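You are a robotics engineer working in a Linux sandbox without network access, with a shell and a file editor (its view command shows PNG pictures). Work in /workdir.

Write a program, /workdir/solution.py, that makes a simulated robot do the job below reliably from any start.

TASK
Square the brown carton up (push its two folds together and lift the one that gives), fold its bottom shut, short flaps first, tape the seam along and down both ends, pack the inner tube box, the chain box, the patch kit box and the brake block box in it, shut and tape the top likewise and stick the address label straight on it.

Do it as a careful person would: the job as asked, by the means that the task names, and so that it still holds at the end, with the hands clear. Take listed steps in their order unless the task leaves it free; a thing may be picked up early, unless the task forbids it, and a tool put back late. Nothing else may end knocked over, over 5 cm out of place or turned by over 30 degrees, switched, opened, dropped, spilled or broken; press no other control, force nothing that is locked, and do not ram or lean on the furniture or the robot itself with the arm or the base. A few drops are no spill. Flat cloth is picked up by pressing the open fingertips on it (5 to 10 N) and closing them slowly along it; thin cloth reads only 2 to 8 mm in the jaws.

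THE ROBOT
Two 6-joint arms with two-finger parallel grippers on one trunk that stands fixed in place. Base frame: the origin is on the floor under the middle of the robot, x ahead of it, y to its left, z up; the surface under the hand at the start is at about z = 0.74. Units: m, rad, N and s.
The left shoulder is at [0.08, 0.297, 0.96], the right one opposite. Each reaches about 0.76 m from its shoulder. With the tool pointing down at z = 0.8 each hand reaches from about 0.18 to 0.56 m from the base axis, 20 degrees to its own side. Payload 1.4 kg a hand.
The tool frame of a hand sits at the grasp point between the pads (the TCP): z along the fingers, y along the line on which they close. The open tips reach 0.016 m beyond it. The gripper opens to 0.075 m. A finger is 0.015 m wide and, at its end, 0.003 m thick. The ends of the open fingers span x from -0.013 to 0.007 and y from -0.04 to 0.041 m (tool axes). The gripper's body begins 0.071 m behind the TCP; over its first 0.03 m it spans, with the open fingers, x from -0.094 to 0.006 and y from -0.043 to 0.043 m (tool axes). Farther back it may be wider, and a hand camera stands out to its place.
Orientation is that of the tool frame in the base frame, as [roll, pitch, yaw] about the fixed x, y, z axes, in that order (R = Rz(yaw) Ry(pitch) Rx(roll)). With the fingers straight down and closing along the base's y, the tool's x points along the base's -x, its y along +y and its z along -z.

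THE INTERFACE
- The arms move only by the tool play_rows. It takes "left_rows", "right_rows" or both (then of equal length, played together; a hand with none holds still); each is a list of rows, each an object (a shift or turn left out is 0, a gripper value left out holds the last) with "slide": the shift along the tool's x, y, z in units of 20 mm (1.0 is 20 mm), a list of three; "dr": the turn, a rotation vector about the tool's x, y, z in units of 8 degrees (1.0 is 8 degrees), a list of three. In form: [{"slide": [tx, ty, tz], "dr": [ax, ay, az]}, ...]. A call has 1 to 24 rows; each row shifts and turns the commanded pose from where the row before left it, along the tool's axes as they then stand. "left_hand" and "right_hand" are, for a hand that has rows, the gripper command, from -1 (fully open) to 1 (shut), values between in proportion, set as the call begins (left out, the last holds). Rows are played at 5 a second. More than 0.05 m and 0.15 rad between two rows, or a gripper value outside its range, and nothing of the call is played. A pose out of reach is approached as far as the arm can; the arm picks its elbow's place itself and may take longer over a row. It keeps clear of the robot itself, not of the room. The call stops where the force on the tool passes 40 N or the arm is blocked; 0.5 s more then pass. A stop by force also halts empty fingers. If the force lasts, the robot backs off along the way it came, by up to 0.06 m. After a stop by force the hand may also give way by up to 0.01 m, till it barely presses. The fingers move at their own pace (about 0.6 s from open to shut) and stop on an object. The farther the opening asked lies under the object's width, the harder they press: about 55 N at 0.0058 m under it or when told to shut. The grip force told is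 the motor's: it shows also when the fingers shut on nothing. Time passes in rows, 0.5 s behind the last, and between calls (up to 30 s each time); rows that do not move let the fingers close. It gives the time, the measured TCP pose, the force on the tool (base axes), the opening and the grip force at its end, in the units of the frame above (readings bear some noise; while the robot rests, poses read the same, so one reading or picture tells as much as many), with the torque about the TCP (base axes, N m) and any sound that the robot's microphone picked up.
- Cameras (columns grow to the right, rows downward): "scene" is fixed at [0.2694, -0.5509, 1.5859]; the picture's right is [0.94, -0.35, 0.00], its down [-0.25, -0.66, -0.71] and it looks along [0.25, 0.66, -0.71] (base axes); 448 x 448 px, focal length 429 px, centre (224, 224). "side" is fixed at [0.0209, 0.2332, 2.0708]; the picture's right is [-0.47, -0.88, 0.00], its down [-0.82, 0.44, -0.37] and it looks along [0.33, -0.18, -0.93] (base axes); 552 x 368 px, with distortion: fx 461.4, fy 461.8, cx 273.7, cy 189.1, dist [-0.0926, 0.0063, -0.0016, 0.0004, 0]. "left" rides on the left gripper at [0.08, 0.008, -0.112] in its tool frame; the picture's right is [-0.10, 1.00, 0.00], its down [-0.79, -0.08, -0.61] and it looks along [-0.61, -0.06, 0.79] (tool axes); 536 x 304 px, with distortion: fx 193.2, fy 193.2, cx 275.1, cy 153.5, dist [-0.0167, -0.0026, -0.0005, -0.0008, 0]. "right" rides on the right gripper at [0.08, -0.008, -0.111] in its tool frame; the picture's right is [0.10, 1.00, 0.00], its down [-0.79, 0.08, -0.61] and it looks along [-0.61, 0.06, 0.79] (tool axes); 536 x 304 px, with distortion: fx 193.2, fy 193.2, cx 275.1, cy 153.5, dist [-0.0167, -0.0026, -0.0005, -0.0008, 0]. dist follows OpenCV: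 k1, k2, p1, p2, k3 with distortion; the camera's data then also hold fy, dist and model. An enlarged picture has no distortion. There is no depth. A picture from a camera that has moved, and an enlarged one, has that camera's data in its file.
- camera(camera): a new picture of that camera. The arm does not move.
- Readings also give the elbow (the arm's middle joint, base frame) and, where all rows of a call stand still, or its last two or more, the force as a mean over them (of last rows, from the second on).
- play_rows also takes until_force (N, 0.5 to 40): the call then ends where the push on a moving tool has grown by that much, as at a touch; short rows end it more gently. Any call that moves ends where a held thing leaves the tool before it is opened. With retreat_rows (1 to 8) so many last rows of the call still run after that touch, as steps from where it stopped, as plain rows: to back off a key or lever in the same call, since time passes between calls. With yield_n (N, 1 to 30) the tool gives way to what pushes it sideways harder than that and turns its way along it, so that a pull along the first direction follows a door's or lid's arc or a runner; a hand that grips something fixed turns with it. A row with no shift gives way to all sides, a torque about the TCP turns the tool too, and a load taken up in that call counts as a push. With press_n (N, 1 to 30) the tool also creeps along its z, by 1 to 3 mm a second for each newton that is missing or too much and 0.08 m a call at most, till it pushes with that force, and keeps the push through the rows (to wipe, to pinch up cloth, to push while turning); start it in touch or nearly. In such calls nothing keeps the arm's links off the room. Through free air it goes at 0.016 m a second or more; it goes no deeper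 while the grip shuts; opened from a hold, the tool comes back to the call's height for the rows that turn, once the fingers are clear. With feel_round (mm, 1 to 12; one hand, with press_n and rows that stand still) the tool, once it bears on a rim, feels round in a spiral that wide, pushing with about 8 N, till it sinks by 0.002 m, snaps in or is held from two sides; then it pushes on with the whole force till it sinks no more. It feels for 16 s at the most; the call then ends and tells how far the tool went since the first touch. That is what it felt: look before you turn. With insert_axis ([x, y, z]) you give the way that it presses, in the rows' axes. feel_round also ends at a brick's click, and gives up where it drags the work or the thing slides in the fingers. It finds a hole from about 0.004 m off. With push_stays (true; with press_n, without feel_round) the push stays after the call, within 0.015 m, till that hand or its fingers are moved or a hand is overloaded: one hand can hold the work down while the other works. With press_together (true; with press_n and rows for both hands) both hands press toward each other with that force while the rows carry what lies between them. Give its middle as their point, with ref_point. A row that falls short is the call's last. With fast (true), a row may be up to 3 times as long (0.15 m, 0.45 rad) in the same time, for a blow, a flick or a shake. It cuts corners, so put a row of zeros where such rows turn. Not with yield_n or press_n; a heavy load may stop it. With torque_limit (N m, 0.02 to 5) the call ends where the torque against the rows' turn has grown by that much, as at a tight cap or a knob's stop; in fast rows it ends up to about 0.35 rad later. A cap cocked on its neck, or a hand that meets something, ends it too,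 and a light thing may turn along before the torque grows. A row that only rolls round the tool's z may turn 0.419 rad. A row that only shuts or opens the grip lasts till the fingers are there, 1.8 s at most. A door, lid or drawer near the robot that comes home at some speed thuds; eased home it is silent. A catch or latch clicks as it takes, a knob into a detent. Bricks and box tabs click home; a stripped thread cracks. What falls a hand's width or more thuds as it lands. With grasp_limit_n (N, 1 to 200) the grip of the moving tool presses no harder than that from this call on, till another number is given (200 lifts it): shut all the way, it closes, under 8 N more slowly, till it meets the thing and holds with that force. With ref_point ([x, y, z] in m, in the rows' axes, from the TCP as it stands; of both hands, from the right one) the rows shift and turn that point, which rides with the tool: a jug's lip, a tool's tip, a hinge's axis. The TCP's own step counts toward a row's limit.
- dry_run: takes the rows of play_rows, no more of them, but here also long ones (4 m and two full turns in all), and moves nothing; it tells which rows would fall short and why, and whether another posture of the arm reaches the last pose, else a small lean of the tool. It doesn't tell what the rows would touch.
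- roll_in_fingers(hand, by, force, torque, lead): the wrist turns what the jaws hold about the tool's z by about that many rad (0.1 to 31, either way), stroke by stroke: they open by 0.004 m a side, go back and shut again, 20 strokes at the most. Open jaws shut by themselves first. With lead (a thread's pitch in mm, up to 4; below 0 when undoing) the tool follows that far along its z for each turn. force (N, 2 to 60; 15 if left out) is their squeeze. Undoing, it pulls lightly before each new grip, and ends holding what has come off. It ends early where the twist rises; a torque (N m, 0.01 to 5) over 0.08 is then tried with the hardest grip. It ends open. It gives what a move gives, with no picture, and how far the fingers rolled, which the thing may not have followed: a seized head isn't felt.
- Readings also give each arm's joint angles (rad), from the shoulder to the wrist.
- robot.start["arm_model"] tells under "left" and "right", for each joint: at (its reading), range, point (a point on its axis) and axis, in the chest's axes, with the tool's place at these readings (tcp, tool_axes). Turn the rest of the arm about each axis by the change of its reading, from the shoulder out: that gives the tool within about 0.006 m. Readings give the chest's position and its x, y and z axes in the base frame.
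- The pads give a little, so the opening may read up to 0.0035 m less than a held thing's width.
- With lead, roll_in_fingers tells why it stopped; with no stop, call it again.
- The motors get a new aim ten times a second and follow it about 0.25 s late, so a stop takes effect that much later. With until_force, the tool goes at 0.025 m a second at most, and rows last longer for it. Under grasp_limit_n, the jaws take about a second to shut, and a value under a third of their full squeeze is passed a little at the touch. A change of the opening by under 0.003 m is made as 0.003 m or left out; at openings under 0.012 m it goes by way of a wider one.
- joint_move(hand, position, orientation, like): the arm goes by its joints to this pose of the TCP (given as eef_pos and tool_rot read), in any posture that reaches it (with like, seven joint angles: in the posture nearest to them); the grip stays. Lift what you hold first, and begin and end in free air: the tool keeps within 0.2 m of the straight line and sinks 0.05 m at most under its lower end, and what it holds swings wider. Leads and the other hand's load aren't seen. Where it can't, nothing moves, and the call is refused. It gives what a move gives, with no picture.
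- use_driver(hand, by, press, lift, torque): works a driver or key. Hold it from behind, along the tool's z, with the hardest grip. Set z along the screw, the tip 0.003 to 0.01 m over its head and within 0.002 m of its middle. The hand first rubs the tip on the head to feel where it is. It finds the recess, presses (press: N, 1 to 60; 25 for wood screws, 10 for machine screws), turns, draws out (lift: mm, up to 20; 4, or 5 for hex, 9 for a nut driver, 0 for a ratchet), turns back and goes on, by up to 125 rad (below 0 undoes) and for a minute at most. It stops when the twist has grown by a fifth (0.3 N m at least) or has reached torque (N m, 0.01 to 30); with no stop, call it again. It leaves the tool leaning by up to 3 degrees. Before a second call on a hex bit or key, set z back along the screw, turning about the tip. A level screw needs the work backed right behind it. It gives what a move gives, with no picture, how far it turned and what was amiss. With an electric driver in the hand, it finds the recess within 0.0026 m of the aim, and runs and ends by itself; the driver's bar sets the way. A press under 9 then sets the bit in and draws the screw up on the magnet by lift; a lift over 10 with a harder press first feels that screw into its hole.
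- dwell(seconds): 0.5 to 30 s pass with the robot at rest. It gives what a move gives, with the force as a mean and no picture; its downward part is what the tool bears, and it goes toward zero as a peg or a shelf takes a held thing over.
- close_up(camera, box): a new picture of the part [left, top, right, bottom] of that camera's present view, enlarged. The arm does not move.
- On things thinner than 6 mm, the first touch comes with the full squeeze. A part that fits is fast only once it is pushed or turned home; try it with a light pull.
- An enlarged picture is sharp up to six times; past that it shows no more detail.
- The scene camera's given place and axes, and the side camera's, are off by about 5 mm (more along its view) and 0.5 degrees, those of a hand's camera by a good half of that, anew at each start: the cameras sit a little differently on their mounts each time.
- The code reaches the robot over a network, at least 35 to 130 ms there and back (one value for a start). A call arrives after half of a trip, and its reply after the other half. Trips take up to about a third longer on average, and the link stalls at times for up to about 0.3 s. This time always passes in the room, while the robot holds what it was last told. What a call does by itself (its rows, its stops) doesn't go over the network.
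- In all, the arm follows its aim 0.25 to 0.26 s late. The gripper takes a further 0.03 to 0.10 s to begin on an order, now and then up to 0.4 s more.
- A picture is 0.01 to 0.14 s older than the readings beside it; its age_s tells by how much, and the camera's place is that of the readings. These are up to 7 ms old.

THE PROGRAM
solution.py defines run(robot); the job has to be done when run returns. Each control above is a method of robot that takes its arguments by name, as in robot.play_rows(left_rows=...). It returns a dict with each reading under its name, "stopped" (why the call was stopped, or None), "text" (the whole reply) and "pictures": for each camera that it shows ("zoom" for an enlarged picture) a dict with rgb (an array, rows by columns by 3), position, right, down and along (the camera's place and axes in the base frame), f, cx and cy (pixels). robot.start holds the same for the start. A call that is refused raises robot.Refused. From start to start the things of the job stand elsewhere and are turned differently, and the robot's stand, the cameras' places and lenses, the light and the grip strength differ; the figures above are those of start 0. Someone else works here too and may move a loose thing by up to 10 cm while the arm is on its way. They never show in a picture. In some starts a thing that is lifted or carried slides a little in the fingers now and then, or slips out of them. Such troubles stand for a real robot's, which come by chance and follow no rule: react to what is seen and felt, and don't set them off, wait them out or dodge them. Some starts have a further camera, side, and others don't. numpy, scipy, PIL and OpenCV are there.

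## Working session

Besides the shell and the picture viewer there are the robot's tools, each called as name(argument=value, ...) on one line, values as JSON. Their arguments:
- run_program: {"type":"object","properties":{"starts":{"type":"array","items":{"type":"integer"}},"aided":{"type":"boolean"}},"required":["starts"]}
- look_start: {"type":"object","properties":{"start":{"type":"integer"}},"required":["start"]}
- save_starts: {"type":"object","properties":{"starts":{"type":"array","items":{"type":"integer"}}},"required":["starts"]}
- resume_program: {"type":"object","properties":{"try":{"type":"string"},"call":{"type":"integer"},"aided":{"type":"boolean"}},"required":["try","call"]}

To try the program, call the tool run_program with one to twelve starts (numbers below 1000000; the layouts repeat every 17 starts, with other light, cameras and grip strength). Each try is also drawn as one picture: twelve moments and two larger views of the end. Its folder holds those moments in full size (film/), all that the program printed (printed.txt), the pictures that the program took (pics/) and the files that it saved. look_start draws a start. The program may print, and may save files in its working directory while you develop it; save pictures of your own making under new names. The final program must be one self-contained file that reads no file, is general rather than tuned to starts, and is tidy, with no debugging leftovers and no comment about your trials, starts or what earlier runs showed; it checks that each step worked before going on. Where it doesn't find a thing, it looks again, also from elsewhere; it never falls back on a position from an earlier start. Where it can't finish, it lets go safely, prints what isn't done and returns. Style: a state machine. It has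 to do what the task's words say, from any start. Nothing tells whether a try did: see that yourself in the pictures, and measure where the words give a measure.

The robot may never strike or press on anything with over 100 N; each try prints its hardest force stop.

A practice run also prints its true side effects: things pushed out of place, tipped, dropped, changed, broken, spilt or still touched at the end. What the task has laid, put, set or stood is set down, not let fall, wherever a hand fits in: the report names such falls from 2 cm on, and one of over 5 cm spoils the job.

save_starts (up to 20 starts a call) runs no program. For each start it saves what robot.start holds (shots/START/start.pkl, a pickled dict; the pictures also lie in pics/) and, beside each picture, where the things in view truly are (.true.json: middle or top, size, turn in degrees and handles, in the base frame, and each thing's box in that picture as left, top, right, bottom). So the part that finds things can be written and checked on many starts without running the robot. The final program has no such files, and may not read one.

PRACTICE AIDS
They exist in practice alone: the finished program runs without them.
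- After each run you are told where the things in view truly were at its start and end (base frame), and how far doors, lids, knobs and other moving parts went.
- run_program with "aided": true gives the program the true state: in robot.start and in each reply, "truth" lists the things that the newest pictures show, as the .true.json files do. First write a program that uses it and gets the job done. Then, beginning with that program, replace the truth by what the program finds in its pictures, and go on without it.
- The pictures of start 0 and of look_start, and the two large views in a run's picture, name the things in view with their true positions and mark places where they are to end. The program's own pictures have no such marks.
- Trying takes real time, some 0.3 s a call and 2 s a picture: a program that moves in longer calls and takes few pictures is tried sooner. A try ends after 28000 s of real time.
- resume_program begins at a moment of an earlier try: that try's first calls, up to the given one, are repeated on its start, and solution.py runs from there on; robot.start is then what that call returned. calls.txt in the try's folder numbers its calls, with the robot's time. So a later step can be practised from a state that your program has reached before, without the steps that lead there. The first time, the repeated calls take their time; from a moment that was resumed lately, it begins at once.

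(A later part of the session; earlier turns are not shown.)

```bash
cd /workdir; cat src/35_holds.py | sed -n 1,330p
```

```text
# ---------------------------------------------------------------- holds and pushes
# Each plan gives the aims of one hand through one piece of work, and their cost.

WORK_SPOT, WORK_COURSE = vec(0.395, -0.09), 91      # where both hands get best at the standing carton
FOLD_SPOTS = np.linspace(-0.03, 0.03, 5)
# The left fingertips' way, as (push, gap behind, gap above); they climb the rising wall, lest they catch on the table.
STOPPING = [(0, 0.02, 0.03), (0, 0.002, 0.004)] + [(2, 0, 0.004)] * 3 + [(2, -0.002, 0.009), (2, -0.003, 0.014)]
# The right jaws' way over the top and back, as (corner angle, push downward, gap behind, gap above).
PAST_SQUARE = [(85, 0, 0, 0.003), (95, 4), (106, 5), (116, 5), (126, 5), (137, 5),
               (126, 2), (114, 2), (102, 1), (90, 0, 0.003, 0.002), (84, 0, 0.02, 0.03)]
FEEL_FROM = 0.016   # from how far over its place a held thing is lowered by feel
ASTRIDE = 0.04      # the opening of the jaws that take the carton past square
FLAP_LEVER = 0.052  # how far from its hinge a short flap is pushed; alike on both sides, or the carton slides
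FIRST_BEND = 65     # how far the first long flap is bent by the jaws, degrees
SEAM_SPOT = 0.07    # where the left hand holds the seam, from its middle


def jaws_along(closing, leans, side_leans=(0,)):
    """Tool frames that close along a level direction and lean about it, with a cost for tipping sideways."""
    lean, side_lean, flip = grid(leans, side_leans, (-1, 1))
    z = turn(np.cross(UP, closing), side_lean) @ turn(closing, lean) @ -UP
    return axes_from(z, np.cross(closing, z) * flip[:, None]), 0.1 * np.abs(side_lean)


def flat_frame(carton):
    """On the table under the middle of the wall that the carton lies on, with x toward the left fold."""
    lowest = min((carton.wall(side).centre for side in LONG_SIDES), key=lambda centre: centre[2])
    return Block(vec(*lowest[:2], TABLE), axes_from(UP, carton.along()), ZERO)


def opened(carton, corner):
    """The lying carton at another corner angle, with the wall that it lies on left in place."""
    other = carton.changed(corner=corner)
    return other.changed(other.centre + flat_frame(carton).centre - flat_frame(other).centre).resting()


def sprung_back(carton):
    """The carton as it is likely to be once nothing holds it."""
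    if not carton.upper_end():
        return opened(carton, max(2, carton.corner - 60))
    end = carton.upper_end()
    free = LONG_SIDES if max(carton.flaps[side, end] for side in LONG_SIDES) > 60 else range(4)
    return carton.changed(flaps={(side, end): SET * carton.flaps[side, end] for side in free})


def tilted(carton, angle):
    """The flat carton lifted at its right fold as a whole."""
    fold = flat_frame(carton).centre + LENGTH / 2 * carton.along()
    tilt = turn(np.cross(UP, carton.along()), angle)
    return carton.changed(fold + tilt @ (carton.centre - fold), tilt @ carton.axes)


def fold_aim(arm, carton, spot, corner, squeeze=0.0, back=0.0, above=0.0):
    """Shut fingertips on this hand's fold of the carton, as it opens to a corner angle."""
    left_fold = vec(LENGTH / 2, 0, BOARD)
    right_fold = vec(-LENGTH / 2 - WIDTH * np.cos(corner * DEG), 0, BOARD + WIDTH * np.sin(corner * DEG))
    push, inward = squeeze * unit(left_fold - right_fold), -arm.side * AHEAD
    point, lean = right_fold, 24
    if arm.side > 0:
        point, push, lean = left_fold, -push[0] * AHEAD, 52 if corner > 93 else 35
    point = point - back * inward + above * UP + spot * LEFT
    axes = axes_from(inward * np.sin(lean * DEG) - UP * np.cos(lean * DEG), LEFT)
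    return placed(Aim(point, axes, touch_aims(point, inward, axes).at * vec(0, 1, 1), push), flat_frame(carton))


def astride_aim(arm, carton, spot, corner, press=0.0, back=0.0, above=0.0):
    """Open jaws astride the upper right fold: one fingertip on the top wall, the other behind the right wall."""
    depth = ASTRIDE * np.sin(24 * DEG) - BOARD
    inside = min(0.003, (depth * np.cos(corner * DEG) - BOARD) / np.sin(corner * DEG))
    aim = fold_aim(arm, carton, spot, corner, 0, back - inside, above - depth)
    return aim._replace(at=TIP - ASTRIDE / 2 * LEFT, force=-press * UP)


def slid_along(carton, way):
    return carton.changed(carton.centre + way * carton.along())


def fold_spot(world, arms, carton, creep=0.0):
    """Where along the folds of the flat carton the hands have most room, if it creeps so far to the left."""
    def cost(arm, pose, spot):
        way = [fold_aim(arm, pose, spot, *moment) for moment in ((2, 0, 0.012), (2, 20), (90, 3))]
        return way_cost(arm, way, world.clutter(), 0) + 300 * spot ** 2

    crept = slid_along(carton, creep)
    if not (world.has_room_for(carton, creep / 2) and world.has_room_for(opened(crept, 90), creep / 2)):
        return None, UNFIT
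    return cheapest((spot, cost(arms[0], crept, spot) + cost(arms[1], carton, spot)) for spot in FOLD_SPOTS)


def squaring_plan(world, arms, carton):
    """The left fingertips stop the opened carton while the right jaws raise it and take it past square.

    On the way they push it as far to the right as this and the carrying after it need; that pose is given too.
    """
    left, right = arms

    def plan(there, spot):
        corner = 80 if apart(there, carton) else 106
        stopping = [fold_aim(left, carton, spot, corner, *moment) for moment in STOPPING]
        stopping += [fold_aim(left, there, spot, angle, 2, 0, 0.014) for angle in (corner, 95)]
        stopping += [fold_aim(left, there, spot, 106, 0, *gaps)
                     for gaps in [(0.004, 0.014), (0.09, 0.08), (0.15, 0.17)]]
        pushing = [astride_aim(right, carton, spot, carton.corner, 0, 0.02, 0.03)]
        pushing += [astride_aim(right, carton, spot, angle, 0, 0, 0.003) for angle in np.linspace(carton.corner, 76, 6)]
        pushing += [astride_aim(right, there, spot, *moment) for moment in PAST_SQUARE]
        yielding = fold_aim(left, there, spot, 106, 0, 0.014, 0.003)    # as far as the wall may push the left hand back
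        cost = way_cost(left, stopping + [yielding], world.clutter(), 0) + way_cost(right, pushing, world.clutter(), 0)
        return ({left: stopping, right: pushing}, opened(there, 82)), cost + 600 * spot ** 2

    def rate(there):
        (ways, square), cost = cheapest(plan(there, spot) for spot in FOLD_SPOTS)
        if cost >= UNFIT or not world.has_room_for(opened(there, 135), 0):
            return None, UNFIT
        carrying = carrying_cost(world, arms, square, square.at(WORK_SPOT, WORK_COURSE), tip_for(square, BOTTOM))
        return (ways, square), cost + min(carrying, 20 * TIGHT) / 4

    return search([(slid_along(carton, -shift), 60 * shift) for shift in (0, 0.025, 0.05, 0.075, 0.1)], rate, 4)


def drag_plan(arm, point, start, goal, blocks, press, rise=0.0):
    """Shut fingertips that come down on a point of a thing, draw it to a goal and lift off."""
    way, down = carried(Aim(point, LEVEL), start, goal).point - point, -press * UP
    drag = down + 0.45 * press * way / max(norm(way), 0.005)
    moments = [(start, rise + 0.03, ZERO), (start, 0, ZERO), (start, 0, down)]
    moments += [(between(start, goal, part), 0, drag) for part in np.linspace(0, 1, 6)]
    moments += [(goal, 0, down / 2), (goal, 0, ZERO), (goal, rise + 0.05, ZERO)]
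    return choose(arm, [Stage(shifted(carried(touch_aims(point, -UP, STEEP), start, pose), above * UP, force),
                              blocks, 2 * (1 + STEEP[:, 2, 2])) for pose, above, force in moments], 0, rigid=True)


def tipping(carton, goal, tip):
    """The poses of a carton that is lifted a little, tipped about its long axis and set down at a goal."""
    poses = [carton.toward(goal, part) for part in np.linspace(0, 1, 10)]
    poses = [pose.tipped(tip * i / 9).resting(0.012) for i, pose in enumerate(poses)]
    return [carton] + poses + [poses[-1].resting(-0.002)]


def squeeze_plan(world, arm, poses):
    """Shut fingertips on a short wall, from before the touch through the carton's poses to after it.

    They hold best when they meet the wall at a slant, with the back of one finger toward it.
    """
    carton = poses[0]
    wall = carton.wall(carton.side_of(arm))
    inward, normal = unit(carton.centre - wall.centre) @ carton.axes, -wall.axes[:, 0] @ carton.axes
    lean, toward, roll = grid((56, 60), np.arange(0, 360, 5), np.arange(0, 360, 5))
    axes = axes_from(normal, UP) @ turn(UP, toward) @ turn(LEFT, lean) @ turn(UP, roll)
    axes = axes[np.abs(axes[:, :, 0] @ normal + 0.05) < 0.2]
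    balance = np.average([block.centre for block in carton.blocks()], 0,
                         [block.half.prod() for block in carton.blocks()])
    point = (wall.centre + BOARD / 2 * wall.axes[:, 0] + balance - 2 * carton.centre) @ carton.axes
    point += 0.02 * (normal - inward)   # toward the sharper corner, so that the squeeze squares the carton
    moments = [(carton, 0.025, 0), (carton, 0, 0)] + [(pose, 0, 8) for pose in poses]
    moments += [(poses[-1], 0, 0), (poses[-1], 0.025, 0)]
    return choose(arm, [Stage(placed(touch_aims(point - gap * inward, inward, axes, force), pose), world.around())
                        for pose, gap, force in moments], 0, rigid=True)


def carrying_cost(world, arms, carton, goal, tip):
    return sum(squeeze_plan(world, arm, tipping(carton, goal, tip))[1] for arm in arms)


def tip_for(carton, end):
    """By how much the carton has to be tipped, if it lies on a wall, to stand with this end up."""
    return 0 if carton.upper_end() else 90 * np.sign(np.cross(end * carton.axes[:, 2], UP) @ carton.along())


def short_flap_plan(world, arm, carton, side, others=None):
    """Shut fingertips that fold a short flap in and past level, keeping to their half of the carton."""
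    end, out = carton.upper_end(), unit(carton.wall(side).centre - carton.centre)
    start, stages = carton.flaps[side, end], []
    angles = [start - 20, *(start + (90 - start) * vec(0, 0.11, 0.22, 0.33, 0.5, 0.67, 0.83, 1))]
    angles += [102, 112 if end == BOTTOM else 105, 102]
    for angle in angles:
        bent = carton.changed(flaps={(k, end): max(angle, carton.flaps[k, end]) for k in SHORT_SIDES})
        bent = bent.squared() if angle > 25 else bent
        face, across, _ = bent.flap(side, end).axes.T
        point = carton.hinge(side, end) + FLAP_LEVER * (UP * np.cos(angle * DEG) - out * np.sin(angle * DEG))
        axes = np.concatenate([turn(UP, more) @ ATTITUDES for more in ((0, -4, 4) if angle > 100 else (0,))])
        lean = np.arccos(np.clip(-axes[:, :, 2] @ face, -1, 1)) / DEG
        axes = axes[(lean < 70) & ((lean > 50) & (np.abs(axes[:, :, 0] @ face) < 0.3) | (angle > 25))]
        blocks = world.around() + [bent.wall(k)._replace(margin=0.004) for k in range(4)]
        blocks += [bent.flap(k, end)._replace(margin=-0.01 if k == side or bent.flaps[k, end] > 80 else 0.004)
                   for k in range(4)]
        blocks.append(Block(carton.centre - 0.2 * out, axes_from(UP, out), vec(0.2, 0.25, 0.6), 0.008))
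        aims = touch_aims(point + BOARD / 2 * face, -face, axes, np.clip(angle - start, 0, 20) / 5)
        # The fingertips keep to one line across the flap whichever of their corners leads, or they would drag it aside.
        aside = np.outer(dot(across @ axes, aims.at - TIP_CORNERS.mean(0)), across)
        stages.append(Stage(shifted(aims, aside, aims.force), blocks, 0.3 * (-axes[:, :, 2] @ face) * (angle < 60)))
    way, cost = choose(arm, stages[:-1] + [stages[-1]._replace(others=others)], 0)
    # They first bear a little toward the corner that wants to close, so that the push keeps the carton square.
    sharp = -carton.wall(side).axes[:, 1]
    return [shifted(aim, (0.005 - (way[2].point - carton.hinge(side, end)) @ sharp) * sharp, aim.force)
            for aim in way], cost


def span_plan(world, arm, carton, away):
    """Open jaws that take the left short flap down and then hold both, clear of the long flap `away`."""
    side, end = carton.left_side(), carton.upper_end()
    out, stages = unit(carton.wall(side).centre - carton.centre), []
    axes, _ = jaws_along(out, np.arange(-50, 51, 5))
    for angle in (30, 50, 65, 80, 95):
        point = (carton.hinge(side, end) + 0.0725 * (UP * np.cos(angle * DEG) - out * np.sin(angle * DEG))
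                 - 0.039 * out + BOARD / 2 * UP - 0.005 * carton.wall(away).axes[:, 0])
        blocks = world.around() + carton.blocks()[:4]
        blocks += [carton.flap(away, end, max(45 * (angle > 90), carton.flaps[away, end])), carton.flap(4 - away, end)]
        stages.append(Stage(Aim(point, axes, touch_aims(point, -UP, axes).at * vec(1, 0, 1),
                                -UP * np.clip(angle - 60, 0, 30) / 6), blocks))
    return choose(arm, stages, OPEN, rigid=True)


def pinch_plan(world, arm, poses, side, others=None, leave=0.05):
    """Jaws that come down over a standing flap, go with it through the carton's poses and draw off it again."""
    flaps = [pose.flap(side, pose.upper_end()) for pose in poses]
    spot, lean, flip = grid(np.linspace(-1, 1, 7) * (flaps[0].half[1] - 0.012), np.arange(-80, 81, 5), (-1, 1))
    z = turn(AHEAD, lean) @ -UP
    axes, stages = axes_from(z, np.cross(AHEAD, z) * flip[:, None]), []
    for i, back in [(0, 0.05)] + [(i, 0) for i in range(len(poses))] + [(-1, leave)]:
        blocks = [block._replace(margin=-0.003) for block in poses[i].blocks()]
        blocks.append(flaps[i]._replace(half=flaps[i].half + back * AHEAD))
        stages.append(Stage(placed(Aim((0.018 + back) * UP + spot[:, None] * LEFT, axes), flaps[i]),
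                            world.around() + blocks, 0, others))
    return choose(arm, stages, 0.014, rigid=True)


def bend_plan(world, arm, carton, side, angles, others, leave=0.05):
    return pinch_plan(world, arm, [carton.bent([side], angle) for angle in angles], side, others, leave)


def truing_plan(world, arms, carton, goal):
    """Both hands on the short flaps of the standing tube, which they draw to a goal and a little past square."""
    poses = [carton.toward(goal, min(part, 1)).changed(corner=carton.corner + (92 - carton.corner) * part)
             for part in (0, 0.25, 0.5, 0.75, 1, 1.2, 1)]
    ways, total, others = {}, 0, None
    for arm in arms:
        ways[arm], cost = pinch_plan(world, arm, poses, carton.side_of(arm), others)
        total, others = total + cost, swept(arm, ways[arm][-2:], 0.034)
    return ways, total


def seam_plan(world, arm, carton, others, taping):
    """Jaws that bear on both long flaps across the seam and take them down; also their opening at each aim.

    They keep clear of the other arm, first as it holds a flap and then as it comes taping.
    """
    end, lid = carton.upper_end(), carton.lid()
    start = min(carton.flaps[side, end] for side in LONG_SIDES) - 3
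    axes, cost = jaws_along(lid.axes[:, 1], np.arange(-50, 51, 5), (-5, 0, 5))
    cost = cost + 2 * np.maximum(axes[:, 2, 2] + 0.87, 0)
    moments = [(start, 0.05, 0)] + [(start + (68 - start) * part, 0, 5 * part) for part in (0, 0.35, 0.7, 1)]
    stages, openings = [], []
    for angle, above, force in moments + [(80, 0, 5.5), (90, 0, 6)]:
        flaps = [carton.flap(side, end, max(angle, carton.flaps[side, end] - 3)) for side in LONG_SIDES]
        high, low = sorted((flap.centre + flap.axes @ vec(BOARD / 2, 0, 0.019) for flap in flaps), key=lambda p: -p[2])
        across = (low - high) @ lid.axes[:, 1]
        openings.append(min(OPEN, abs(across)))
        point = high + np.sign(across) * openings[-1] / 2 * lid.axes[:, 1] + SEAM_SPOT * lid.axes[:, 0] + above * UP
        push = -force * sum(flap.axes[:, 0] * (angle >= carton.flaps[side, end] - 3)
                            for side, flap in zip(LONG_SIDES, flaps))
        stages.append(Stage(Aim(point, axes, touch_aims(point, -UP, axes).at * vec(1, 0, 1), push * vec(0.5, 0.5, 1)),
                            world.around() + carton.blocks()[:4], cost,
                            taping if angle == 90 else others if angle < 70 else None))
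    aims, cost = choose(arm, stages, OPEN, rigid=True)
    return (aims, openings), cost


def first_bend_plan(world, arm, carton, side, others):
    """The first long flap bent over the short ones, and then a little more."""
    angles = [*np.linspace(carton.flaps[side, carton.upper_end()], FIRST_BEND - 10, 5), FIRST_BEND]
    return bend_plan(world, arm, carton, side, angles, others, 0)


def slip_off_plan(world, arm, carton, hold):
    """Loosened jaws that slide along the long flap that they held and off its end, swivelling as they must."""
    out, swivel = arm.side * carton.along(), np.arange(-40, 41, 10)
    way = (LENGTH / 2 + 0.055 - (hold.point - carton.centre) @ out) * out
    blocks = world.around() + [block._replace(margin=-0.006) for block in carton.blocks()]
    stages = [Stage(Aim(hold.point + part * way, turn(hold.axes[:, 1], min(1, 2 * part) * swivel) @ hold.axes),
                    blocks, np.abs(swivel) / 10) for part in np.linspace(0, 1, 9)[1:]]
    return choose(arm, stages, 0.022, rigid=True)


def second_bend_plan(world, arm, carton, side, others):
    """The second long flap bent as far as the first one leaves room for, and eased back."""
    start = carton.flaps[side, carton.upper_end()]
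    return search([(angle, (68 - angle) / 2) for angle in (68, 63, 58)], lambda angle: bend_plan(
        world, arm, carton, side, [*np.linspace(start, angle, 5), SET * angle], others), 5)


def long_flaps_cost(world, left, right, carton, first, others=None):
    """The cost of the holds that shut the long flaps, with this one before the other."""
    hold, cost = first_bend_plan(world, right, carton, first, others)
    holding, half_shut = swept(right, hold[-1:], 0.022), carton.bent(SHORT_SIDES, 88).bent([first], FIRST_BEND)
    if cost < UNFIT:
        cost += second_bend_plan(world, left, half_shut, 4 - first, holding)[1]
    return cost + seam_plan(world, left, half_shut.bent([4 - first], 30), holding, None)[1]


def shutting_cost(world, left, right, carton, first):
    """The cost of all the holds that shut the upper end, with this long flap before the other."""
    side, carton = carton.left_side(), carton.squared()
    span, cost = span_plan(world, left, carton, first)
    spanning = swept(left, span[-1:], OPEN)
    cost += long_flaps_cost(world, left, right, carton.bent(SHORT_SIDES, 92), first, spanning)
    if cost < UNFIT:
        cost += short_flap_plan(world, left, carton, side)[1]
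        cost += short_flap_plan(world, right, carton, 2 - side, spanning)[1]
    return cost


def brace_plan(world, arm, lid, others):
    """Shut fingertips that press the carton to the table beside the seam."""
    index, along, across = grid(np.arange(len(STEEP)), (-0.06, -0.02, 0.02, 0.06), (-0.048, 0.048))
    point = lid.centre + np.c_[along, -across] @ lid.axes[:, :2].T
    cost = 3 * np.abs(along - 0.02) + 2 * (1 + STEEP[index, 2, 2])
    return choose(arm, [Stage(touch_aims(point + above * UP, -UP, STEEP[index], force), world.around(), cost, others)
                        for above, force in ((0.025, 0), (0, 13))], 0, rigid=True)


def gun_hold(lean, flipped):
    """A hold on the gun's handle, in the gun's frame; flipped, the hand camera looks over the roll."""
    along = -0.06 if flipped else 0.001 * lean - 0.082
    return Aim(vec(along, HANDLE[1], -0.002), turn(LEFT, -lean) @ DOWN @ turn(UP, 180 * flipped))


def roller_aim(hold, lid, along, height, slope, ahead=0.0, up=0.0):
    """The gun's roller at a place in the seam's plane, with the gun sloping down to it from its handle."""
    axes = axes_from(LEFT, -vec(np.cos(slope * DEG), 0, np.sin(slope * DEG))) @ hold.axes
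    return placed(Aim(vec(along, 0, height), axes, (ROLLER - hold.point) @ hold.axes, vec(ahead, 0, up)), lid)
```

```bash
cd /workdir; cat src/35_holds.py | sed -n 330,580p
```

```text
# Places of the roller, as (along the seam, over the lid, slope of the gun, push along the seam, push upward).
WALL_RUN, WALL_DEPTH = LENGTH / 2 + BOARD + ROLLER_RADIUS, 0.045
FAR_DEPTH = 0.06    # the tape ends up to two centimetres behind the roller
TAPE_BEFORE = (-WALL_RUN - 0.02, -WALL_DEPTH, 79, 0, 0)
TAPE_UP = [(-WALL_RUN, -WALL_DEPTH, 79, 0, 0), (-WALL_RUN, -WALL_DEPTH, 79, 4, 0), (-WALL_RUN, -0.02, 79, 4, 0)]
TAPE_CLIMB = [(-WALL_RUN + 0.8 * rise, rise - 0.003, 79, 2.5, 0) for rise in np.arange(0, 0.035, 0.006)]
TAPE_OVER = [(-0.108, ROLLER_RADIUS, 79, 1.5, -4), (-0.015, ROLLER_RADIUS, 92, 1, -4.5)]
TAPE_BACK = [(-0.015, 0.035, 92, 0, 0), (-WALL_RUN - 0.02, 0.035, 79, 0, 0)]
TAPE_OFF = [(WALL_RUN + 0.012, -0.05, 42, 0, 0), (WALL_RUN + 0.045, -0.02, 56, 0, 0),
            (WALL_RUN + 0.05, 0.045, 60, 0, 0)]


def tape_along(slope):
    return [(0.03, ROLLER_RADIUS, 70, 1, -4.5), (0.06, ROLLER_RADIUS, 45, 1, -4.5),
            (0.085, ROLLER_RADIUS, slope, 0.5, -4)]


def tape_to_edge(slope):
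    return [(along, ROLLER_RADIUS, slope, 0.5, -4) for along in (0.062, 0.108)]


def tape_round(slope, beyond=0.008):
    return [(0.122, 0.0085, slope, 0, -1), (WALL_RUN + beyond, 0.003, slope, 0, 0),
            (WALL_RUN + beyond, -0.015, slope, 0, 0)]


def tape_down(slope):
    return [(WALL_RUN, -0.015, slope, -4, 0), (WALL_RUN, -FAR_DEPTH, slope + 6, -4, -0.5),
            (WALL_RUN, -FAR_DEPTH, slope + 6, 0, 0)]


def tape_braced(slope):
    """The places that the roller goes through while the left hand braces the carton."""
    return tape_to_edge(slope) + tape_round(slope) + tape_down(slope)


def with_gun(arm, hold):
    loaded = copy(arm)
    loaded.load(hold, GUN_SPHERES, GUN_WEIGHT, ROLL)
    loaded.opening = 0.02
    return loaded


def taping_plan(world, left, right, lid, holds):
    """A hold on the gun and its slope at the far wall, low enough for the left arm to reach over it."""
    options, blocks = [], world.around()
    for hold in holds:
        loaded = with_gun(right, hold)
        start = way_cost(loaded, [roller_aim(hold, lid, *place)
                                  for place in [TAPE_BEFORE] + TAPE_UP + TAPE_CLIMB[:4] + TAPE_OVER], blocks)
        for slope in range(-10, 36, 5) if start < UNFIT else (20,):
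            way = [roller_aim(hold, lid, *place) for place in tape_along(slope) + tape_braced(slope) + TAPE_OFF]
            options.append(((hold, slope, swept(loaded, way[3:-3])),
                            start + way_cost(loaded, way, blocks) + 0.02 * abs(slope)))
    return search(options, lambda option: (option[:2], brace_plan(world, left, lid, option[2])[1]), 2.5)


TAPING_HOLDS = [gun_hold(lean, True) for lean in range(-12, 13, 3)]
GUN_HOLDS = [gun_hold(lean, False) for lean in (0, 10, 20, 30, 40)] + TAPING_HOLDS
GUN_JAWS = 0.055


def grasp_costs(arm, holds, thing, blocks, opening):
    """The cost of each hold on a thing that lies on the table, with the way down to it."""
    return np.max([posture_costs(arm, Stage(shifted(placed(holds, thing), above * UP), blocks), opening)[1]
                   for above in (0, 0.07)], 0)


def gun_costs(world, arm, gun, holds):
    return grasp_costs(arm, stack(holds), gun, world.all_but('gun'), GUN_JAWS)


def gun_aside(world, arm, gun):
    """A place for the gun well to the right and across the arm, where it can be gripped the other way round."""
    here, options = gun_costs(world, arm, gun, GUN_HOLDS), []
    for distance, direction, across in zip(*grid(np.arange(0.33, 0.5, 0.03), range(-70, -10, 5), (70, 82, 94))):
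        axes = turn(UP, direction + across)
        centre = arm.base + distance * heading(direction) - axes @ HANDLE
        place = gun._replace(centre=vec(*centre[:2], gun.centre[2]), axes=axes)
        centres, radii = place.centre + GUN_SPHERES[:, :3] @ axes.T, GUN_SPHERES[:, 3]
        if centres[:, 0].min() > world.table_edge + 0.02 and clearance(centres, radii, world.all_but('gun')) > 0.025:
            cost = np.min(here + gun_costs(world, arm, place, GUN_HOLDS))
            cost += gun_costs(world, arm, place, TAPING_HOLDS).mean()
            options.append((place, cost + 60 * max(centres[:, 1].max() + 0.54, 0) + 3 * apart(place, gun)))
    return best_of(options or [(gun, 0)], 'lay the gun ready')


def box_holds(half):
    """Holds on a box, in its own frame, with the camera on either side."""
    lean, along, about = grid(np.arange(-40, 41, 4), np.linspace(-1, 1, 5) * (half[0] / 3 + 0.002), (0, 180))
    return Aim(np.outer(along, AHEAD) + (half[2] - 0.017) * UP, turn(UP, about) @ turn(LEFT, lean) @ DOWN, TIP)


def jaws_for(box):
    return min(OPEN, 2 * max(box.half[1:]) + 0.024)


def hold_costs(arm, box, blocks):
    """The cost of each hold on a box that lies on the table."""
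    holds = box_holds(box.half)
    return 40 * np.abs(holds.point[:, 0]) + grasp_costs(arm, holds, box, blocks, jaws_for(box))


def way_in(arm, laid, floor):
    """Aims that bring a held box from over the standing flaps down to where it is laid."""
    def at_height(height):
        return shifted(laid, (TABLE + height - laid.point[..., 2:]) * UP)

    return [shifted(at_height(0.225), 0.05 * arm.side * floor.axes[:, 0]), at_height(0.15),
            shifted(laid, FEEL_FROM * UP), laid]


def slot_costs(world, arm, carton, name, holds=None, brush=0.0):
    """For each hold on a box, the cost of laying it in its place, if the hand may brush the carton by so much."""
    slot, names, arm = world.slots[name], list(SLOTS), copy(arm)
    holds = holds or box_holds(slot.half)
    arm.unload()
    about = turn(UP, 180 * (holds.axes[:, 0, 0] * arm.side < 0))
    laid = placed(Aim(slot.centre + dot(about, holds.point[:, None]), about @ holds.axes, TIP), carton.floor())
    blocks = world.all_but('carton', *names) + [block._replace(margin=-brush) for block in carton.blocks()]
    blocks += [moved(world.slots[k], ORIGIN, carton.floor()) for k in names[:names.index(name)]]
    return 2 * np.max([posture_costs(arm, Stage(aims, blocks), 2 * slot.half[1] + 0.008)[1]
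                       for aims in way_in(arm, laid, carton.floor())], 0)


def packer_of(arms, name):
    """Between the standing flaps a hand fits only when it leans, so each hand packs the far half of the carton."""
    return arms[int(SLOTS[name].centre[0] > 0)]


def pack_plan(world, arms, name):
    """The arm and the hold to take a box with; and a better place on the table, if it cannot go straight in."""
    box, packer, blocks = world.things[name], packer_of(arms, name), [TABLE_TOP] + world.all_but(name)
    inside, here = slot_costs(world, packer, world.carton, name), {arm: hold_costs(arm, box, blocks) for arm in arms}
    options = [(packer, None, here[packer] + inside)]
    for x, y, course in zip(*grid(np.arange(0.24, 0.5, 0.04), np.arange(0.08, 0.34, 0.04), range(0, 180, 30))):
        pose = box._replace(centre=vec(x, y, box.centre[2]), axes=turn(UP, course))
        if (options[0][2].min() > 10 and x > world.table_edge + 0.06
                and clearance(corners_of(pose), 0, blocks[1:]) > 0.02):
            after = 6 + np.min(hold_costs(packer, pose, blocks) + inside)
            options += [(arm, way_round, after + here[arm] + hold_costs(arm, way_round, blocks))
                        for arm in arms if after + here[arm].min() < min(option[2].min() for option in options)
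                        for way_round in (pose, pose._replace(axes=turn(UP, course + 180)))]
    arm, place, costs = min(options, key=lambda option: option[2].min())
    return (arm, pick(box_holds(box.half), costs.argmin()), place), costs.min()


def fetch_plan(world, arms, arm, name):
    """An arm's way to draw a box with the fingertips toward where the jaws can take it; and that place."""
    box, blocks, options = world.things[name], world.all_but(name), []
    for distance, direction in zip(*grid((0.04, 0.07, 0.1, 0.14), range(0, 360, 20))):
        way = distance * heading(direction)
        goal = box._replace(centre=box.centre + way)
        gap = clearance(np.vstack([corners_of(box) + way * part for part in (0.4, 0.7, 1)]), 0, blocks)
        if goal.centre[0] > world.table_edge + 0.07:
            cost = hold_costs(arm, goal, blocks + [TABLE_TOP]).min() / 2 + 30 * norm(goal.centre - arm.base)
            options.append((goal, cost + 1000 * max(0.01 - gap, 0)))

    def rate(goal):
        behind = 0.007 * unit(box.centre - goal.centre)     # pressed farther ahead, the box would tip over
        way, cost = drag_plan(arm, box.centre + box.half[2] * UP + behind, box, goal, blocks, 3.5)
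        return (way, goal), cost

    (way, goal), cost = search(options, rate, 1)
    return (arm, way, goal), cost + (cost < UNFIT and min(pack_plan(world.changed(name, goal), arms, name)[1], TIGHT))


def free_place(world, arm, name, hold, home):
    """A free place on the table for a held thing, as near to where it came from as can be."""
    def cost(place):
        way = [placed(hold, place), shifted(placed(hold, place), 0.07 * UP)]
        on_edge = place.centre[0] < min(home.centre[0], world.table_edge + 0.07)
        return 50 * apart(place, home) + UNFIT * on_edge + way_cost(arm, way, world.all_but())

    places = [home._replace(centre=home.centre + 0.04 * vec(x, y, 0)) for x, y in product(range(-3, 4), repeat=2)]
    return best_of([(place, cost(place)) for place in places], f'put the {name} down')


# Places of the fingertips that hold the label, as (along the label, over it, how far the fingers point down).
LABEL_DOWN = [(0.027, 0.08, 25), (0.027, 0.055, 25), (0.012, 0.035, 28), (0.004, 0.018, 30), (0.002, 0.006, 33)]
LABEL_AWAY = [(0.002, 0.01, 33), (-0.033, 0.02, 33), (-0.1, 0.06, 33)]


def label_hold(slant):
    """A hold on the label's free end, in its own frame, with the fingers at a slant to its length."""
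    return Aim(np.multiply.outer(-0.041 - 0.00013 * np.abs(slant), AHEAD), axes_from(heading(slant), -LEFT), TIP)


def label_aim(label, hold, along, height, pitch):
    point = hold.point + np.multiply.outer(along, AHEAD) + np.multiply.outer(height, UP)
    return placed(Aim(point, turn(LEFT, pitch) @ hold.axes, TIP), label)


def label_place(carton):
    """The label in the middle of the nearer flap, with its long side along the seam."""
    return moved(Block(WIDTH / 4 * LEFT, turn(UP, 180), LABEL_HALF), ORIGIN, carton.lid())


def dab_plan(world, arm, label, along, others=None):
    """Shut fingertips that come down on a part of the label, press it and lift off."""
    point = label.centre + along * label.axes[:, 0]
    return choose(arm, [Stage(touch_aims(point + above * UP, -UP, STEEP, force), world.around(),
                              2 * (1 + STEEP[:, 2, 2]), others)
                        for above, force in ((0.03, 0), (0, 0), (0, 6), (0, 0), (0.03, 0))], 0, rigid=True)


def laying_plan(world, arms, carton, hold):
    """The way on which the left hand lays the label, with room for the right one to hold it down."""
    (left, right), label = map(copy, arms), label_place(carton)
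    left.unload()
    way = [label_aim(label, hold, *place) for place in LABEL_DOWN + LABEL_AWAY]
    blocks = world.around() + [block._replace(margin=-0.005) for block in carton.bent(range(4), 90).blocks()]
    return way, way_cost(left, way, blocks, 0) + dab_plan(world, right, label, 0.035, swept(left, way[4:5], 0))[1]


def peeling_plan(world, arms, carton):
    """A hold with which the label can also be laid, and the way that takes it off the feeder."""
    label, options = world.things['label'], []
    blocks = [TABLE_TOP, world.things['feeder']._replace(margin=-0.008)] + world.all_but('label', 'feeder', 'carton')
    pitch, rise = grid((10, 15, 20, 25, 30, 35), (27, 50, 75))
    for slant in range(-30, 31, 10):
        places = (-0.035, 0), (0, 0), (-0.11 * np.cos(rise * DEG), 0.11 * np.sin(rise * DEG))
        way, cost = choose(arms[0], [Stage(label_aim(label, label_hold(slant), *place, pitch), blocks + carton.blocks(),
                                           np.abs(pitch - 25) / 20 + rise / 100) for place in places], 0.02, rigid=True)
        options.append(((label_hold(slant), way), cost + abs(slant - 10) / 20))
    return search(options, lambda option: (option, laying_plan(world, arms, carton, option[0])[1]), 3)


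def strain(steps):
    """The cost of those steps that are a tight fit or worse; each step is a function that gives its cost."""
    total = 0
    for step in steps:
        cost = total < UNFIT and step()
        total += cost * (cost >= TIGHT)
    return total


def work_left(world, arms, carton, boxes, shut):
    """The steps that are left to do on the standing carton, where it stands."""
    (left, right), carton = arms, carton.squared().bent(range(4), 0)
    steps = [lambda name=name: slot_costs(world, packer_of(arms, name), carton, name).min() for name in boxes]
    if shut and 'label' in world.things:
        steps += [lambda: peeling_plan(world, arms, carton.bent(range(4), 90))[1]]
    if not shut:
        steps += [lambda: taping_plan(world, left, right, carton.lid(), TAPING_HOLDS)[1],
                  lambda: min(shutting_cost(world, left, right, carton, first) for first in LONG_SIDES)]
    return steps
```

```bash
cd /workdir; cat src/30_plan.py src/40_motion.py
```

```text
# ---------------------------------------------------------------- posture planning

def clearance(centres, radii, blocks, others=None):
    """The least gap, less each block's margin, from a stack of sphere sets to blocks and other spheres."""
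    least = np.full(centres.shape[:-2], 1.0)
    flat = centres.reshape(-1, 3).astype(np.float32)
    for block in blocks:
        outside = np.abs((flat - np.float32(block.centre)) @ np.float32(block.axes)) - np.float32(block.half)
        x, y, z = outside.T
        gap = np.sqrt(np.maximum(x, 0) ** 2 + np.maximum(y, 0) ** 2 + np.maximum(z, 0) ** 2)
        gap += np.minimum(np.maximum(np.maximum(x, y), z), 0)
        least = np.minimum(least, (gap.reshape(centres.shape[:-1]) - radii).min(-1) - block.margin)
    if others is not None:
        places, sizes = np.float32(others[0]), np.float32(others[1])
        squares = (dot(batch, batch)[:, None] - 2 * batch @ places.T + dot(places, places)
                   for batch in np.array_split(flat, 1 + len(flat) * len(places) // 100000))
        gap = np.concatenate([(np.sqrt(np.maximum(square, 0)) - sizes).min(-1) for square in squares])
        least = np.minimum(least, (gap.reshape(centres.shape[:-1]) - radii).min(-1))
    return least


def room_of(arm, q, command, blocks, others, opening=None):
    """An arm's clearance as it truly stands, and as the robot reckons it from its commands."""
    true, radii = arm.spheres(q, opening)
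    told = arm.spheres(command, opening)[0] - arm.shift
    return np.minimum(clearance(true, radii, blocks, others and (others.true, others.radii + 0.01)),
                      clearance(told, radii, TRUNK, others and (others.told, others.radii + 0.015)))


def all_attitudes():
    """Tool frames spread over every direction from straight down to a little over level."""
    frames = []
    for lean in range(0, 106, 15):
        count = max(1, round(24 * np.sin(lean * DEG)))
        toward, roll = grid(np.arange(count) * 360 / count, np.arange(0, 360, 20))
        frames.append(turn(UP, toward) @ turn(LEFT, -lean) @ turn(UP, roll) @ DOWN)
    return np.concatenate(frames)


ATTITUDES = all_attitudes()
STEEP = ATTITUDES[ATTITUDES[:, 2, 2] < -0.85]
TIGHT = 50.0    # a plan that costs this much leaves no room for error, and is only taken for want of a better one
UNFIT = 5000.0  # one that costs this much breaks a joint stop or runs into something

Sweep = namedtuple('Sweep', 'true told radii')
Stage = namedtuple('Stage', 'aims blocks cost others', defaults=(0.0, None))
Stage.__doc__ = 'One waypoint: a stack of aims to choose from, the obstacles then, and a cost for each aim.'


def touch_aims(point, direction, attitudes=ATTITUDES, force=0.0):
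    """Aims that put the leading corner of the shut fingertips on a point, pushing along a direction."""
    corner = TIP_CORNERS[np.argmax(direction @ attitudes @ TIP_CORNERS.T, -1)]
    return Aim(point, attitudes, corner, force * direction)


def placed(aims, frame):
    """Aims that are given in a thing's own frame, in the base frame."""
    return Aim(frame.centre + aims.point @ frame.axes.T, frame.axes @ aims.axes, aims.at, aims.force @ frame.axes.T)


def carried(aim, old, new):
    """An aim that has gone along with a thing from its old pose to its new one."""
    return placed(Aim((aim.point - old.centre) @ old.axes, old.axes.T @ aim.axes, aim.at, aim.force @ old.axes), new)


def pick(aims, index):
    count = max(len(aims.axes) if aims.axes.ndim == 3 else 1, len(np.atleast_2d(aims.point)))
    return Aim(*(np.broadcast_to(part, (count,) + shape)[index]
                 for part, shape in zip(aims, ((3,), (3, 3), (3,), (3,)))))


def stack(aims):
    return Aim(*map(np.array, zip(*aims)))


def sweep_of(arm, q, command, opening=None):
    (true, radii), (told, _) = arm.spheres(q, opening), arm.spheres(command, opening)
    return Sweep(true.reshape(-1, 3), told.reshape(-1, 3) - arm.shift, np.resize(radii, true.size // 3))


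def swept(arm, aims, opening=None):
    """The spheres of an arm at all these aims together."""
    return sweep_of(arm, arm.solve(stack(aims)), arm.command_for(stack(aims)), opening)


def posture_costs(arm, stage, opening=None):
    """The joints for each aim of a stage, and a cost that grows near stops and obstacles."""
    q, command = np.atleast_2d(arm.solve(stage.aims), arm.command_for(stage.aims))
    slack = joint_slack(command)
    cost = 15 * np.maximum(0.3 - slack, 0) ** 2 + TIGHT * (slack < 0.03) + UNFIT * (slack < 0) + stage.cost
    worth = np.argsort(cost)[:max(20, np.sum(cost < UNFIT))]
    gap = np.full(len(q), -0.05)
    gap[worth] = room_of(arm, q[worth], command[worth], stage.blocks, stage.others, opening)
    return q, cost + 4000 * np.maximum(0.015 - gap, 0) ** 2 + TIGHT * (gap < 0) + UNFIT * (gap < -0.006)


def way_cost(arm, aims, blocks, opening=None, others=None):
    costs = posture_costs(arm, Stage(stack(aims), blocks, 0, others), opening)[1]
    return costs.max() + costs.mean()


def choose(arm, stages, opening=None, rigid=False):
    """The cheapest smooth run of aims, one from each stage (if rigid, the same one), and its cost."""
    solved = [posture_costs(arm, stage, opening) for stage in stages]
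    if rigid:
        costs = np.array(np.broadcast_arrays(*(cost for _, cost in solved)))
        total = costs.max(0) + costs.mean(0)
        return [pick(stage.aims, total.argmin()) for stage in stages], total.min()
    kept = [np.argsort(cost)[:400] for _, cost in solved]
    total, came_from = solved[0][1][kept[0]], []
    for i in range(1, len(stages)):
        before, after = solved[i - 1][0][kept[i - 1]], solved[i][0][kept[i]]
        change = dot(before, before)[:, None] - 2 * before @ after.T + dot(after, after)
        options = total[:, None] + 3 * change + 6 * change ** 2
        came_from.append(options.argmin(0))
        total = options.min(0) + solved[i][1][kept[i]]
    route = [total.argmin()]
    for links in came_from[::-1]:
        route.insert(0, links[route[0]])
    return [pick(stage.aims, keep[i]) for stage, keep, i in zip(stages, kept, route)], total.min()


def cheapest(plans):
    return min(plans, key=lambda pair: pair[1])


def best_of(plans, what):
    """The cheapest of some (plan, cost) pairs, provided that it can be carried out."""
    plan, cost = cheapest(plans)
    if cost >= UNFIT:
        raise Trouble(f'no posture serves to {what}')
    return plan


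def search(options, rate, enough, most=30):
    """Rate (option, cost) pairs further, cheapest first, until one adds little enough; give the best pair.

    More than the most are rated only while none of them can be carried out.
    """
    best = (None, np.inf)
    for count, (option, cost) in enumerate(sorted(options, key=lambda pair: pair[1])):
        if best[1] <= cost + enough or best[0] and cost >= UNFIT or count >= most and best[1] < UNFIT:
            break
        plan, more = rate(option)
        best = cheapest([best, (plan, cost + more)])
    return best


def find_route(arm, start, goal, blocks, others):
    """Joint vectors that lead through free air from one posture to another, as far from things as they can."""
    def room(q):
        return room_of(arm, q, q - arm.offset, blocks, others)

    def length(a, b):
        return norm((b - a) * LEVERS)

    def free(a, b, count=13):
        """Whether the straight way in joint space keeps its distance; less will do near an end that has less."""
        a, b = np.broadcast_arrays(a, b)
        part, span = np.linspace(0, 1, count), length(a, b)[..., None]
        gaps = room(a[..., None, :] + (b - a)[..., None, :] * part[:, None])
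        needed = [np.maximum(gap + 0.06 * away, np.minimum(gap + 0.3 * away, 0.004)) - 0.002
                  for gap, away in ((gaps[..., :1], span * part), (gaps[..., -1:], span * (1 - part)))]
        return np.all(gaps >= np.minimum(distance, np.minimum(*needed)), -1)

    def routes(spread):
        yield [goal]
        stops = start + (goal - start) * random.beta(0.6, 0.6, (500, 1)) + random.normal(0, spread, (500, 6)) / LEVERS
        stops = stops[(joint_slack(arm.reading_for(stops)) > 0.1)
                      & (length(stops, arm.solve(arm.aim_of(stops))) < 1e-6)]
        stops = stops[(room(stops) > distance + 0.008) & (stops[:, 1:4].sum(1) > 0.3)][:150]
        stops = stops[np.argsort(length(start, stops) + length(stops, goal))]
        firsts, lasts = free(start, stops), free(stops, goal)
        yield from ([stop, goal] for stop in stops[firsts & lasts])
        seconds = stops[lasts][:25]
        for first in stops[firsts][:12]:
            yield from ([first, second, goal] for second in seconds[free(first, seconds)][:3])

    random = np.random.default_rng(0)
    for distance, spread in [*product((0.026, 0.012), (0.03, 0.07, 0.14)), (0.012, 0.22)]:
        for route in routes(spread):
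            if all(free(a, b, 3 + int(length(a, b) / 0.003)) for a, b in zip([start] + route, route)):
                return route
    raise Trouble(f'the {arm.name} arm has no free way')


# ---------------------------------------------------------------- motion

def shifted(aim, shift, force=ZERO):
    return aim._replace(point=aim.point + shift, force=force)


def blend(a, b, part):
    """The aim that lies this part of the way from a to b, with b's tool point going straight."""
    start = a.point + a.axes @ (b.at - a.at)
    return Aim(start + (b.point - start) * part, a.axes @ rotation(rotation_vector(a.axes.T @ b.axes) * part),
               b.at, a.force + (b.force - a.force) * part)


class Hands:
    """Turns aims in true coordinates into rows for the robot, and keeps track of the replies."""

    def __init__(self, robot):
        self.robot = robot
        self.left, self.right = self.arms = Arm('left'), Arm('right')
        self.reply, self.sounds = None, ''
        self.caution = 0.0      # how much farther than usual the arms keep apart, after the robot has objected
        self.note(robot.start)
        for arm in self.arms:
            self.restart(arm, arm.read)

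    def other(self, arm):
        return self.right if arm is self.left else self.left

    def note(self, reply):
        self.reply = reply
        self.sounds += reply['text'].partition('heard:')[2].partition('\n')[0]
        for arm in self.arms:
            axes = Rotation.from_euler('xyz', reply[arm.name + '_tool_rot']).as_matrix()
            arm.read = arm.joints(np.array(reply[arm.name + '_eef_pos']), axes)

    def listen(self):
        """What has been heard since this was last asked."""
        sounds, self.sounds = self.sounds, ''
        return sounds

    def width(self, arm):
        return self.reply[arm.name + '_gripper_width']

    def bites(self, arm):
        """Whether something keeps the jaws wider than they were told to be."""
        return self.width(arm) > arm.opening + 0.001

    @staticmethod
    def restart(arm, q):
        """Begin anew from these commanded joints, with the measured pose as the aim."""
        arm.sent = arm.wanted = q
        arm.aim = arm.measured()
        arm.lead, arm.trim = np.zeros(6), np.zeros(6)

    def command(self, arm, q):
        """Tell an arm outright where to be; rows only tell it how far to go, and the robot may bend them on its own."""
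        pose = arm.chain(q)
        with suppress(self.robot.Refused):
            self.note(self.robot.joint_move(hand=arm.name, position=pose.position.tolist(),
                                            orientation=Rotation.from_matrix(pose.axes).as_euler('xyz').tolist(),
                                            like=list(self.reply[arm.name + '_joint angles'])))

    def hold_still(self, *arms):
        """Command the poses that arms have come to, since after a fault the last command is not known."""
        for arm in arms:
            q = arm.read
            self.command(arm, q)
            self.restart(arm, q)

    @staticmethod
    def row(arm, aim):
        """The row that takes an arm on to the next aim."""
        wanted = arm.command_for(aim)
        arm.trim = arm.trim * np.exp(-np.abs(wanted + arm.trim - arm.wanted).max() / 0.5)
        wanted = wanted + arm.trim
        arm.lead = np.clip(arm.lead + 5 * (wanted - arm.wanted), -LEAD, LEAD)
        sent = np.clip(wanted + arm.lead, LOWER + 0.01, UPPER - 0.01)
        old, new = arm.chain(arm.sent), arm.chain(sent)
        while norm(new.position - old.position) > 0.049 or angle_between(old.axes, new.axes) > 0.148:
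            sent = sent + 0.1 * (arm.sent - sent)
            new = arm.chain(sent)
        arm.aim, arm.wanted, arm.sent = aim, wanted, sent
        return {'slide': ((new.position - old.position) @ old.axes / 0.02).tolist(),
                'dr': (rotation_vector(old.axes.T @ new.axes) / (8 * DEG)).tolist()}

    def play(self, ways, options):
        """Play a row for each aim, in one call; tell what went wrong, if anything."""
        rows = {arm.name + '_rows': [self.row(arm, aim) for aim in way] for arm, way in ways.items()}
        try:
            self.note(self.robot.play_rows(**rows, **options))
        except self.robot.Refused as refusal:
            return str(refusal)
        shortfalls = [line for line in self.reply['text'].splitlines() if 'out of reach' in line]
        return self.reply['stopped'] or ' '.join(shortfalls)

    def move(self, paths, step=0.025, grip=None, rest=0, **options):
        """Take the arms through their aims side by side, at most `step` metres a row."""
        grip = grip or {}
        paths = {arm: path if isinstance(path, list) else [path] for arm, path in paths.items()}
        paths = {**{arm: [arm.aim] for arm in grip}, **paths}
        ways = {arm: [arm.aim] for arm in paths}
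        for i in range(max(map(len, paths.values()))):
            goals = {arm: path[min(i, len(path) - 1)] for arm, path in paths.items()}
            count = 1
            for arm, goal in goals.items():
                old = arm.chain(arm.command_for(ways[arm][-1]) if i else arm.sent)
                new = arm.chain(arm.command_for(goal) + (0 if i else arm.trim + arm.lead))
                count = max(count, int(np.ceil(max(norm(new.position - old.position) / step,
                                                   angle_between(old.axes, new.axes) / min(0.085, 7 * step)))))
            for arm, goal in goals.items():
                ways[arm] += [blend(ways[arm][-1], goal, k / count) for k in range(1, count + 1)]
        ways = {arm: way[1:] + way[-1:] * rest for arm, way in ways.items()}
        for arm, opening in grip.items():
            arm.opening = opening
            options[arm.name + '_hand'] = float(np.clip(1 - 2 * opening / OPEN, -1, 1))
        for first in range(0, max(map(len, ways.values())), 24):
            fault = self.play({arm: way[first:first + 24] for arm, way in ways.items()}, options)
            if fault and 'this posture; short by 0.0 m' in fault:     # the tool has only been leant a little
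                aims = {arm: arm.aim for arm in ways}
                self.hold_still(*ways)
                fault = self.play({arm: [blend(arm.aim, aim, 0.5), aim] for arm, aim in aims.items()}, {})
            if fault:
                kind = Crowded if 'other arm' in fault else Slip if 'left the tool' in fault else Trouble
                self.caution += 0.012 * (kind is Crowded)
                self.hold_still(*self.arms)
                raise kind(f'a move was cut short: {fault}')

    def draw_off(self, arm, shift, step=0.025):
        """Shift a hand away from its work; it leans as little as keeps the arm off its stops."""
        leans = np.stack(grid(*[np.arange(-20, 21, 5) * DEG] * 3), -1)
        aims = shifted(arm.aim, shift)._replace(axes=rotation(leans) @ arm.aim.axes)
        merit = np.minimum(joint_slack(arm.command_for(aims)), 0.02) - 0.01 * norm(leans)
        self.move({arm: pick(aims, merit.argmax())}, step)

    def settle(self, *arms, within=0.0015, tries=3):
        """Trim away what friction has left between the aim and the tool, except along its push."""
        for _ in range(tries):
            unsettled = []
            for arm in arms:
                q = arm.solve(arm.aim)
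                levers = arm.levers(q, arm.aim.at)
                error = q - arm.true_joints(arm.read) + SAG * (levers @ arm.aim.force + arm.load_torque(q))
                if arm.aim.force.any():
                    along = levers @ arm.aim.force
                    error -= along / STIFFNESS * (along @ error) / (along @ (along / STIFFNESS))
                if norm(error @ levers) > within or np.abs(error).max() > 10 * within:
                    arm.trim = arm.trim + 0.8 * np.clip(error, -0.04, 0.04)
                    unsettled.append(arm)
            if not unsettled:
                return
            self.move({arm: arm.aim for arm in unsettled})

    def grip(self, arm, opening, force=200):
        """Open or shut the jaws where they are, and give the width that they come to."""
        self.move({}, grip={arm: opening}, rest=3 if force == 200 else 7, grasp_limit_n=force)
        return self.width(arm)

    def feel_table(self, aims):
        """Set shut fingertips on the table; give, for each hand, by how much its height reads too great."""
        def lowest(aim):
            return (aim.point + (TIP_CORNERS - aim.at) @ aim.axes.T)[:, 2].min() - TABLE

        aims = {arm: shifted(aim, -lowest(aim) * UP) for arm, aim in aims.items()}
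        self.move({arm: [shifted(aim, 0.006 * UP), shifted(aim, -0.003 * UP, -3 * UP), shifted(aim, -0.002 * UP, -UP)]
                   for arm, aim in aims.items()}, step=0.008)
        return {arm: lowest(arm.measured()) for arm in aims}

    def feel_ahead(self, arm, direction, reach, step):
        """Creep along a direction until the tool stays two steps behind its aim; give how far it got."""
        start = arm.aim
        for way in np.arange(2 * step, reach + step / 2, step):
            self.move({arm: shifted(start, way * direction)})
            reached = (arm.measured(start.at).point - start.point) @ direction
            if way - reached > 2 * step:
                break
        return reached

    def spheres_of_other(self, arm):
        other = self.other(arm)
        sweep = sweep_of(other, other.true_joints(other.read), other.sent)
        return sweep._replace(radii=sweep.radii + self.caution)

    def route(self, arm, goal, blocks):
        """The joint vectors that lead to an aim; added caution is given up where it leaves no way."""
        others = self.spheres_of_other(arm)
        with suppress(Trouble):
            if room_of(arm, arm.solve(goal), arm.command_for(goal), [], others) > -0.008:
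                return find_route(arm, arm.solve(arm.aim), arm.solve(goal), blocks, others)
        if self.caution < 0.001:
            raise Trouble(f'the {arm.name} arm has no free way')
        self.caution -= 0.006
        return self.route(arm, goal, blocks)

    def travel(self, arm, goal, blocks, opening=None):
        """Take one arm through free air to an aim; the jaws narrow before it sets out, or widen when it is there."""
        if opening is not None and opening < arm.opening:
            self.grip(arm, opening)
        if norm((arm.sent - arm.read - arm.load_torque(arm.read) / STIFFNESS) * LEVERS) > 0.018:
            self.hold_still(arm)
        q, path = arm.solve(arm.aim), []
        for stop in self.route(arm, goal, blocks):
            count = int(np.ceil(np.abs(stop - q).max() / 0.17 + 1e-9))
            path += [arm.aim_of(q + (stop - q) * k / count) for k in range(1, count + 1)]
            q = stop
        if norm(arm.command_for(goal) - arm.command_for(arm.aim)) > 1e-4:
            self.move({arm: path[:-1] + [goal]}, step=0.04)
            self.command(arm, arm.sent)
        if opening is not None and opening > arm.opening:
            self.grip(arm, opening)
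```

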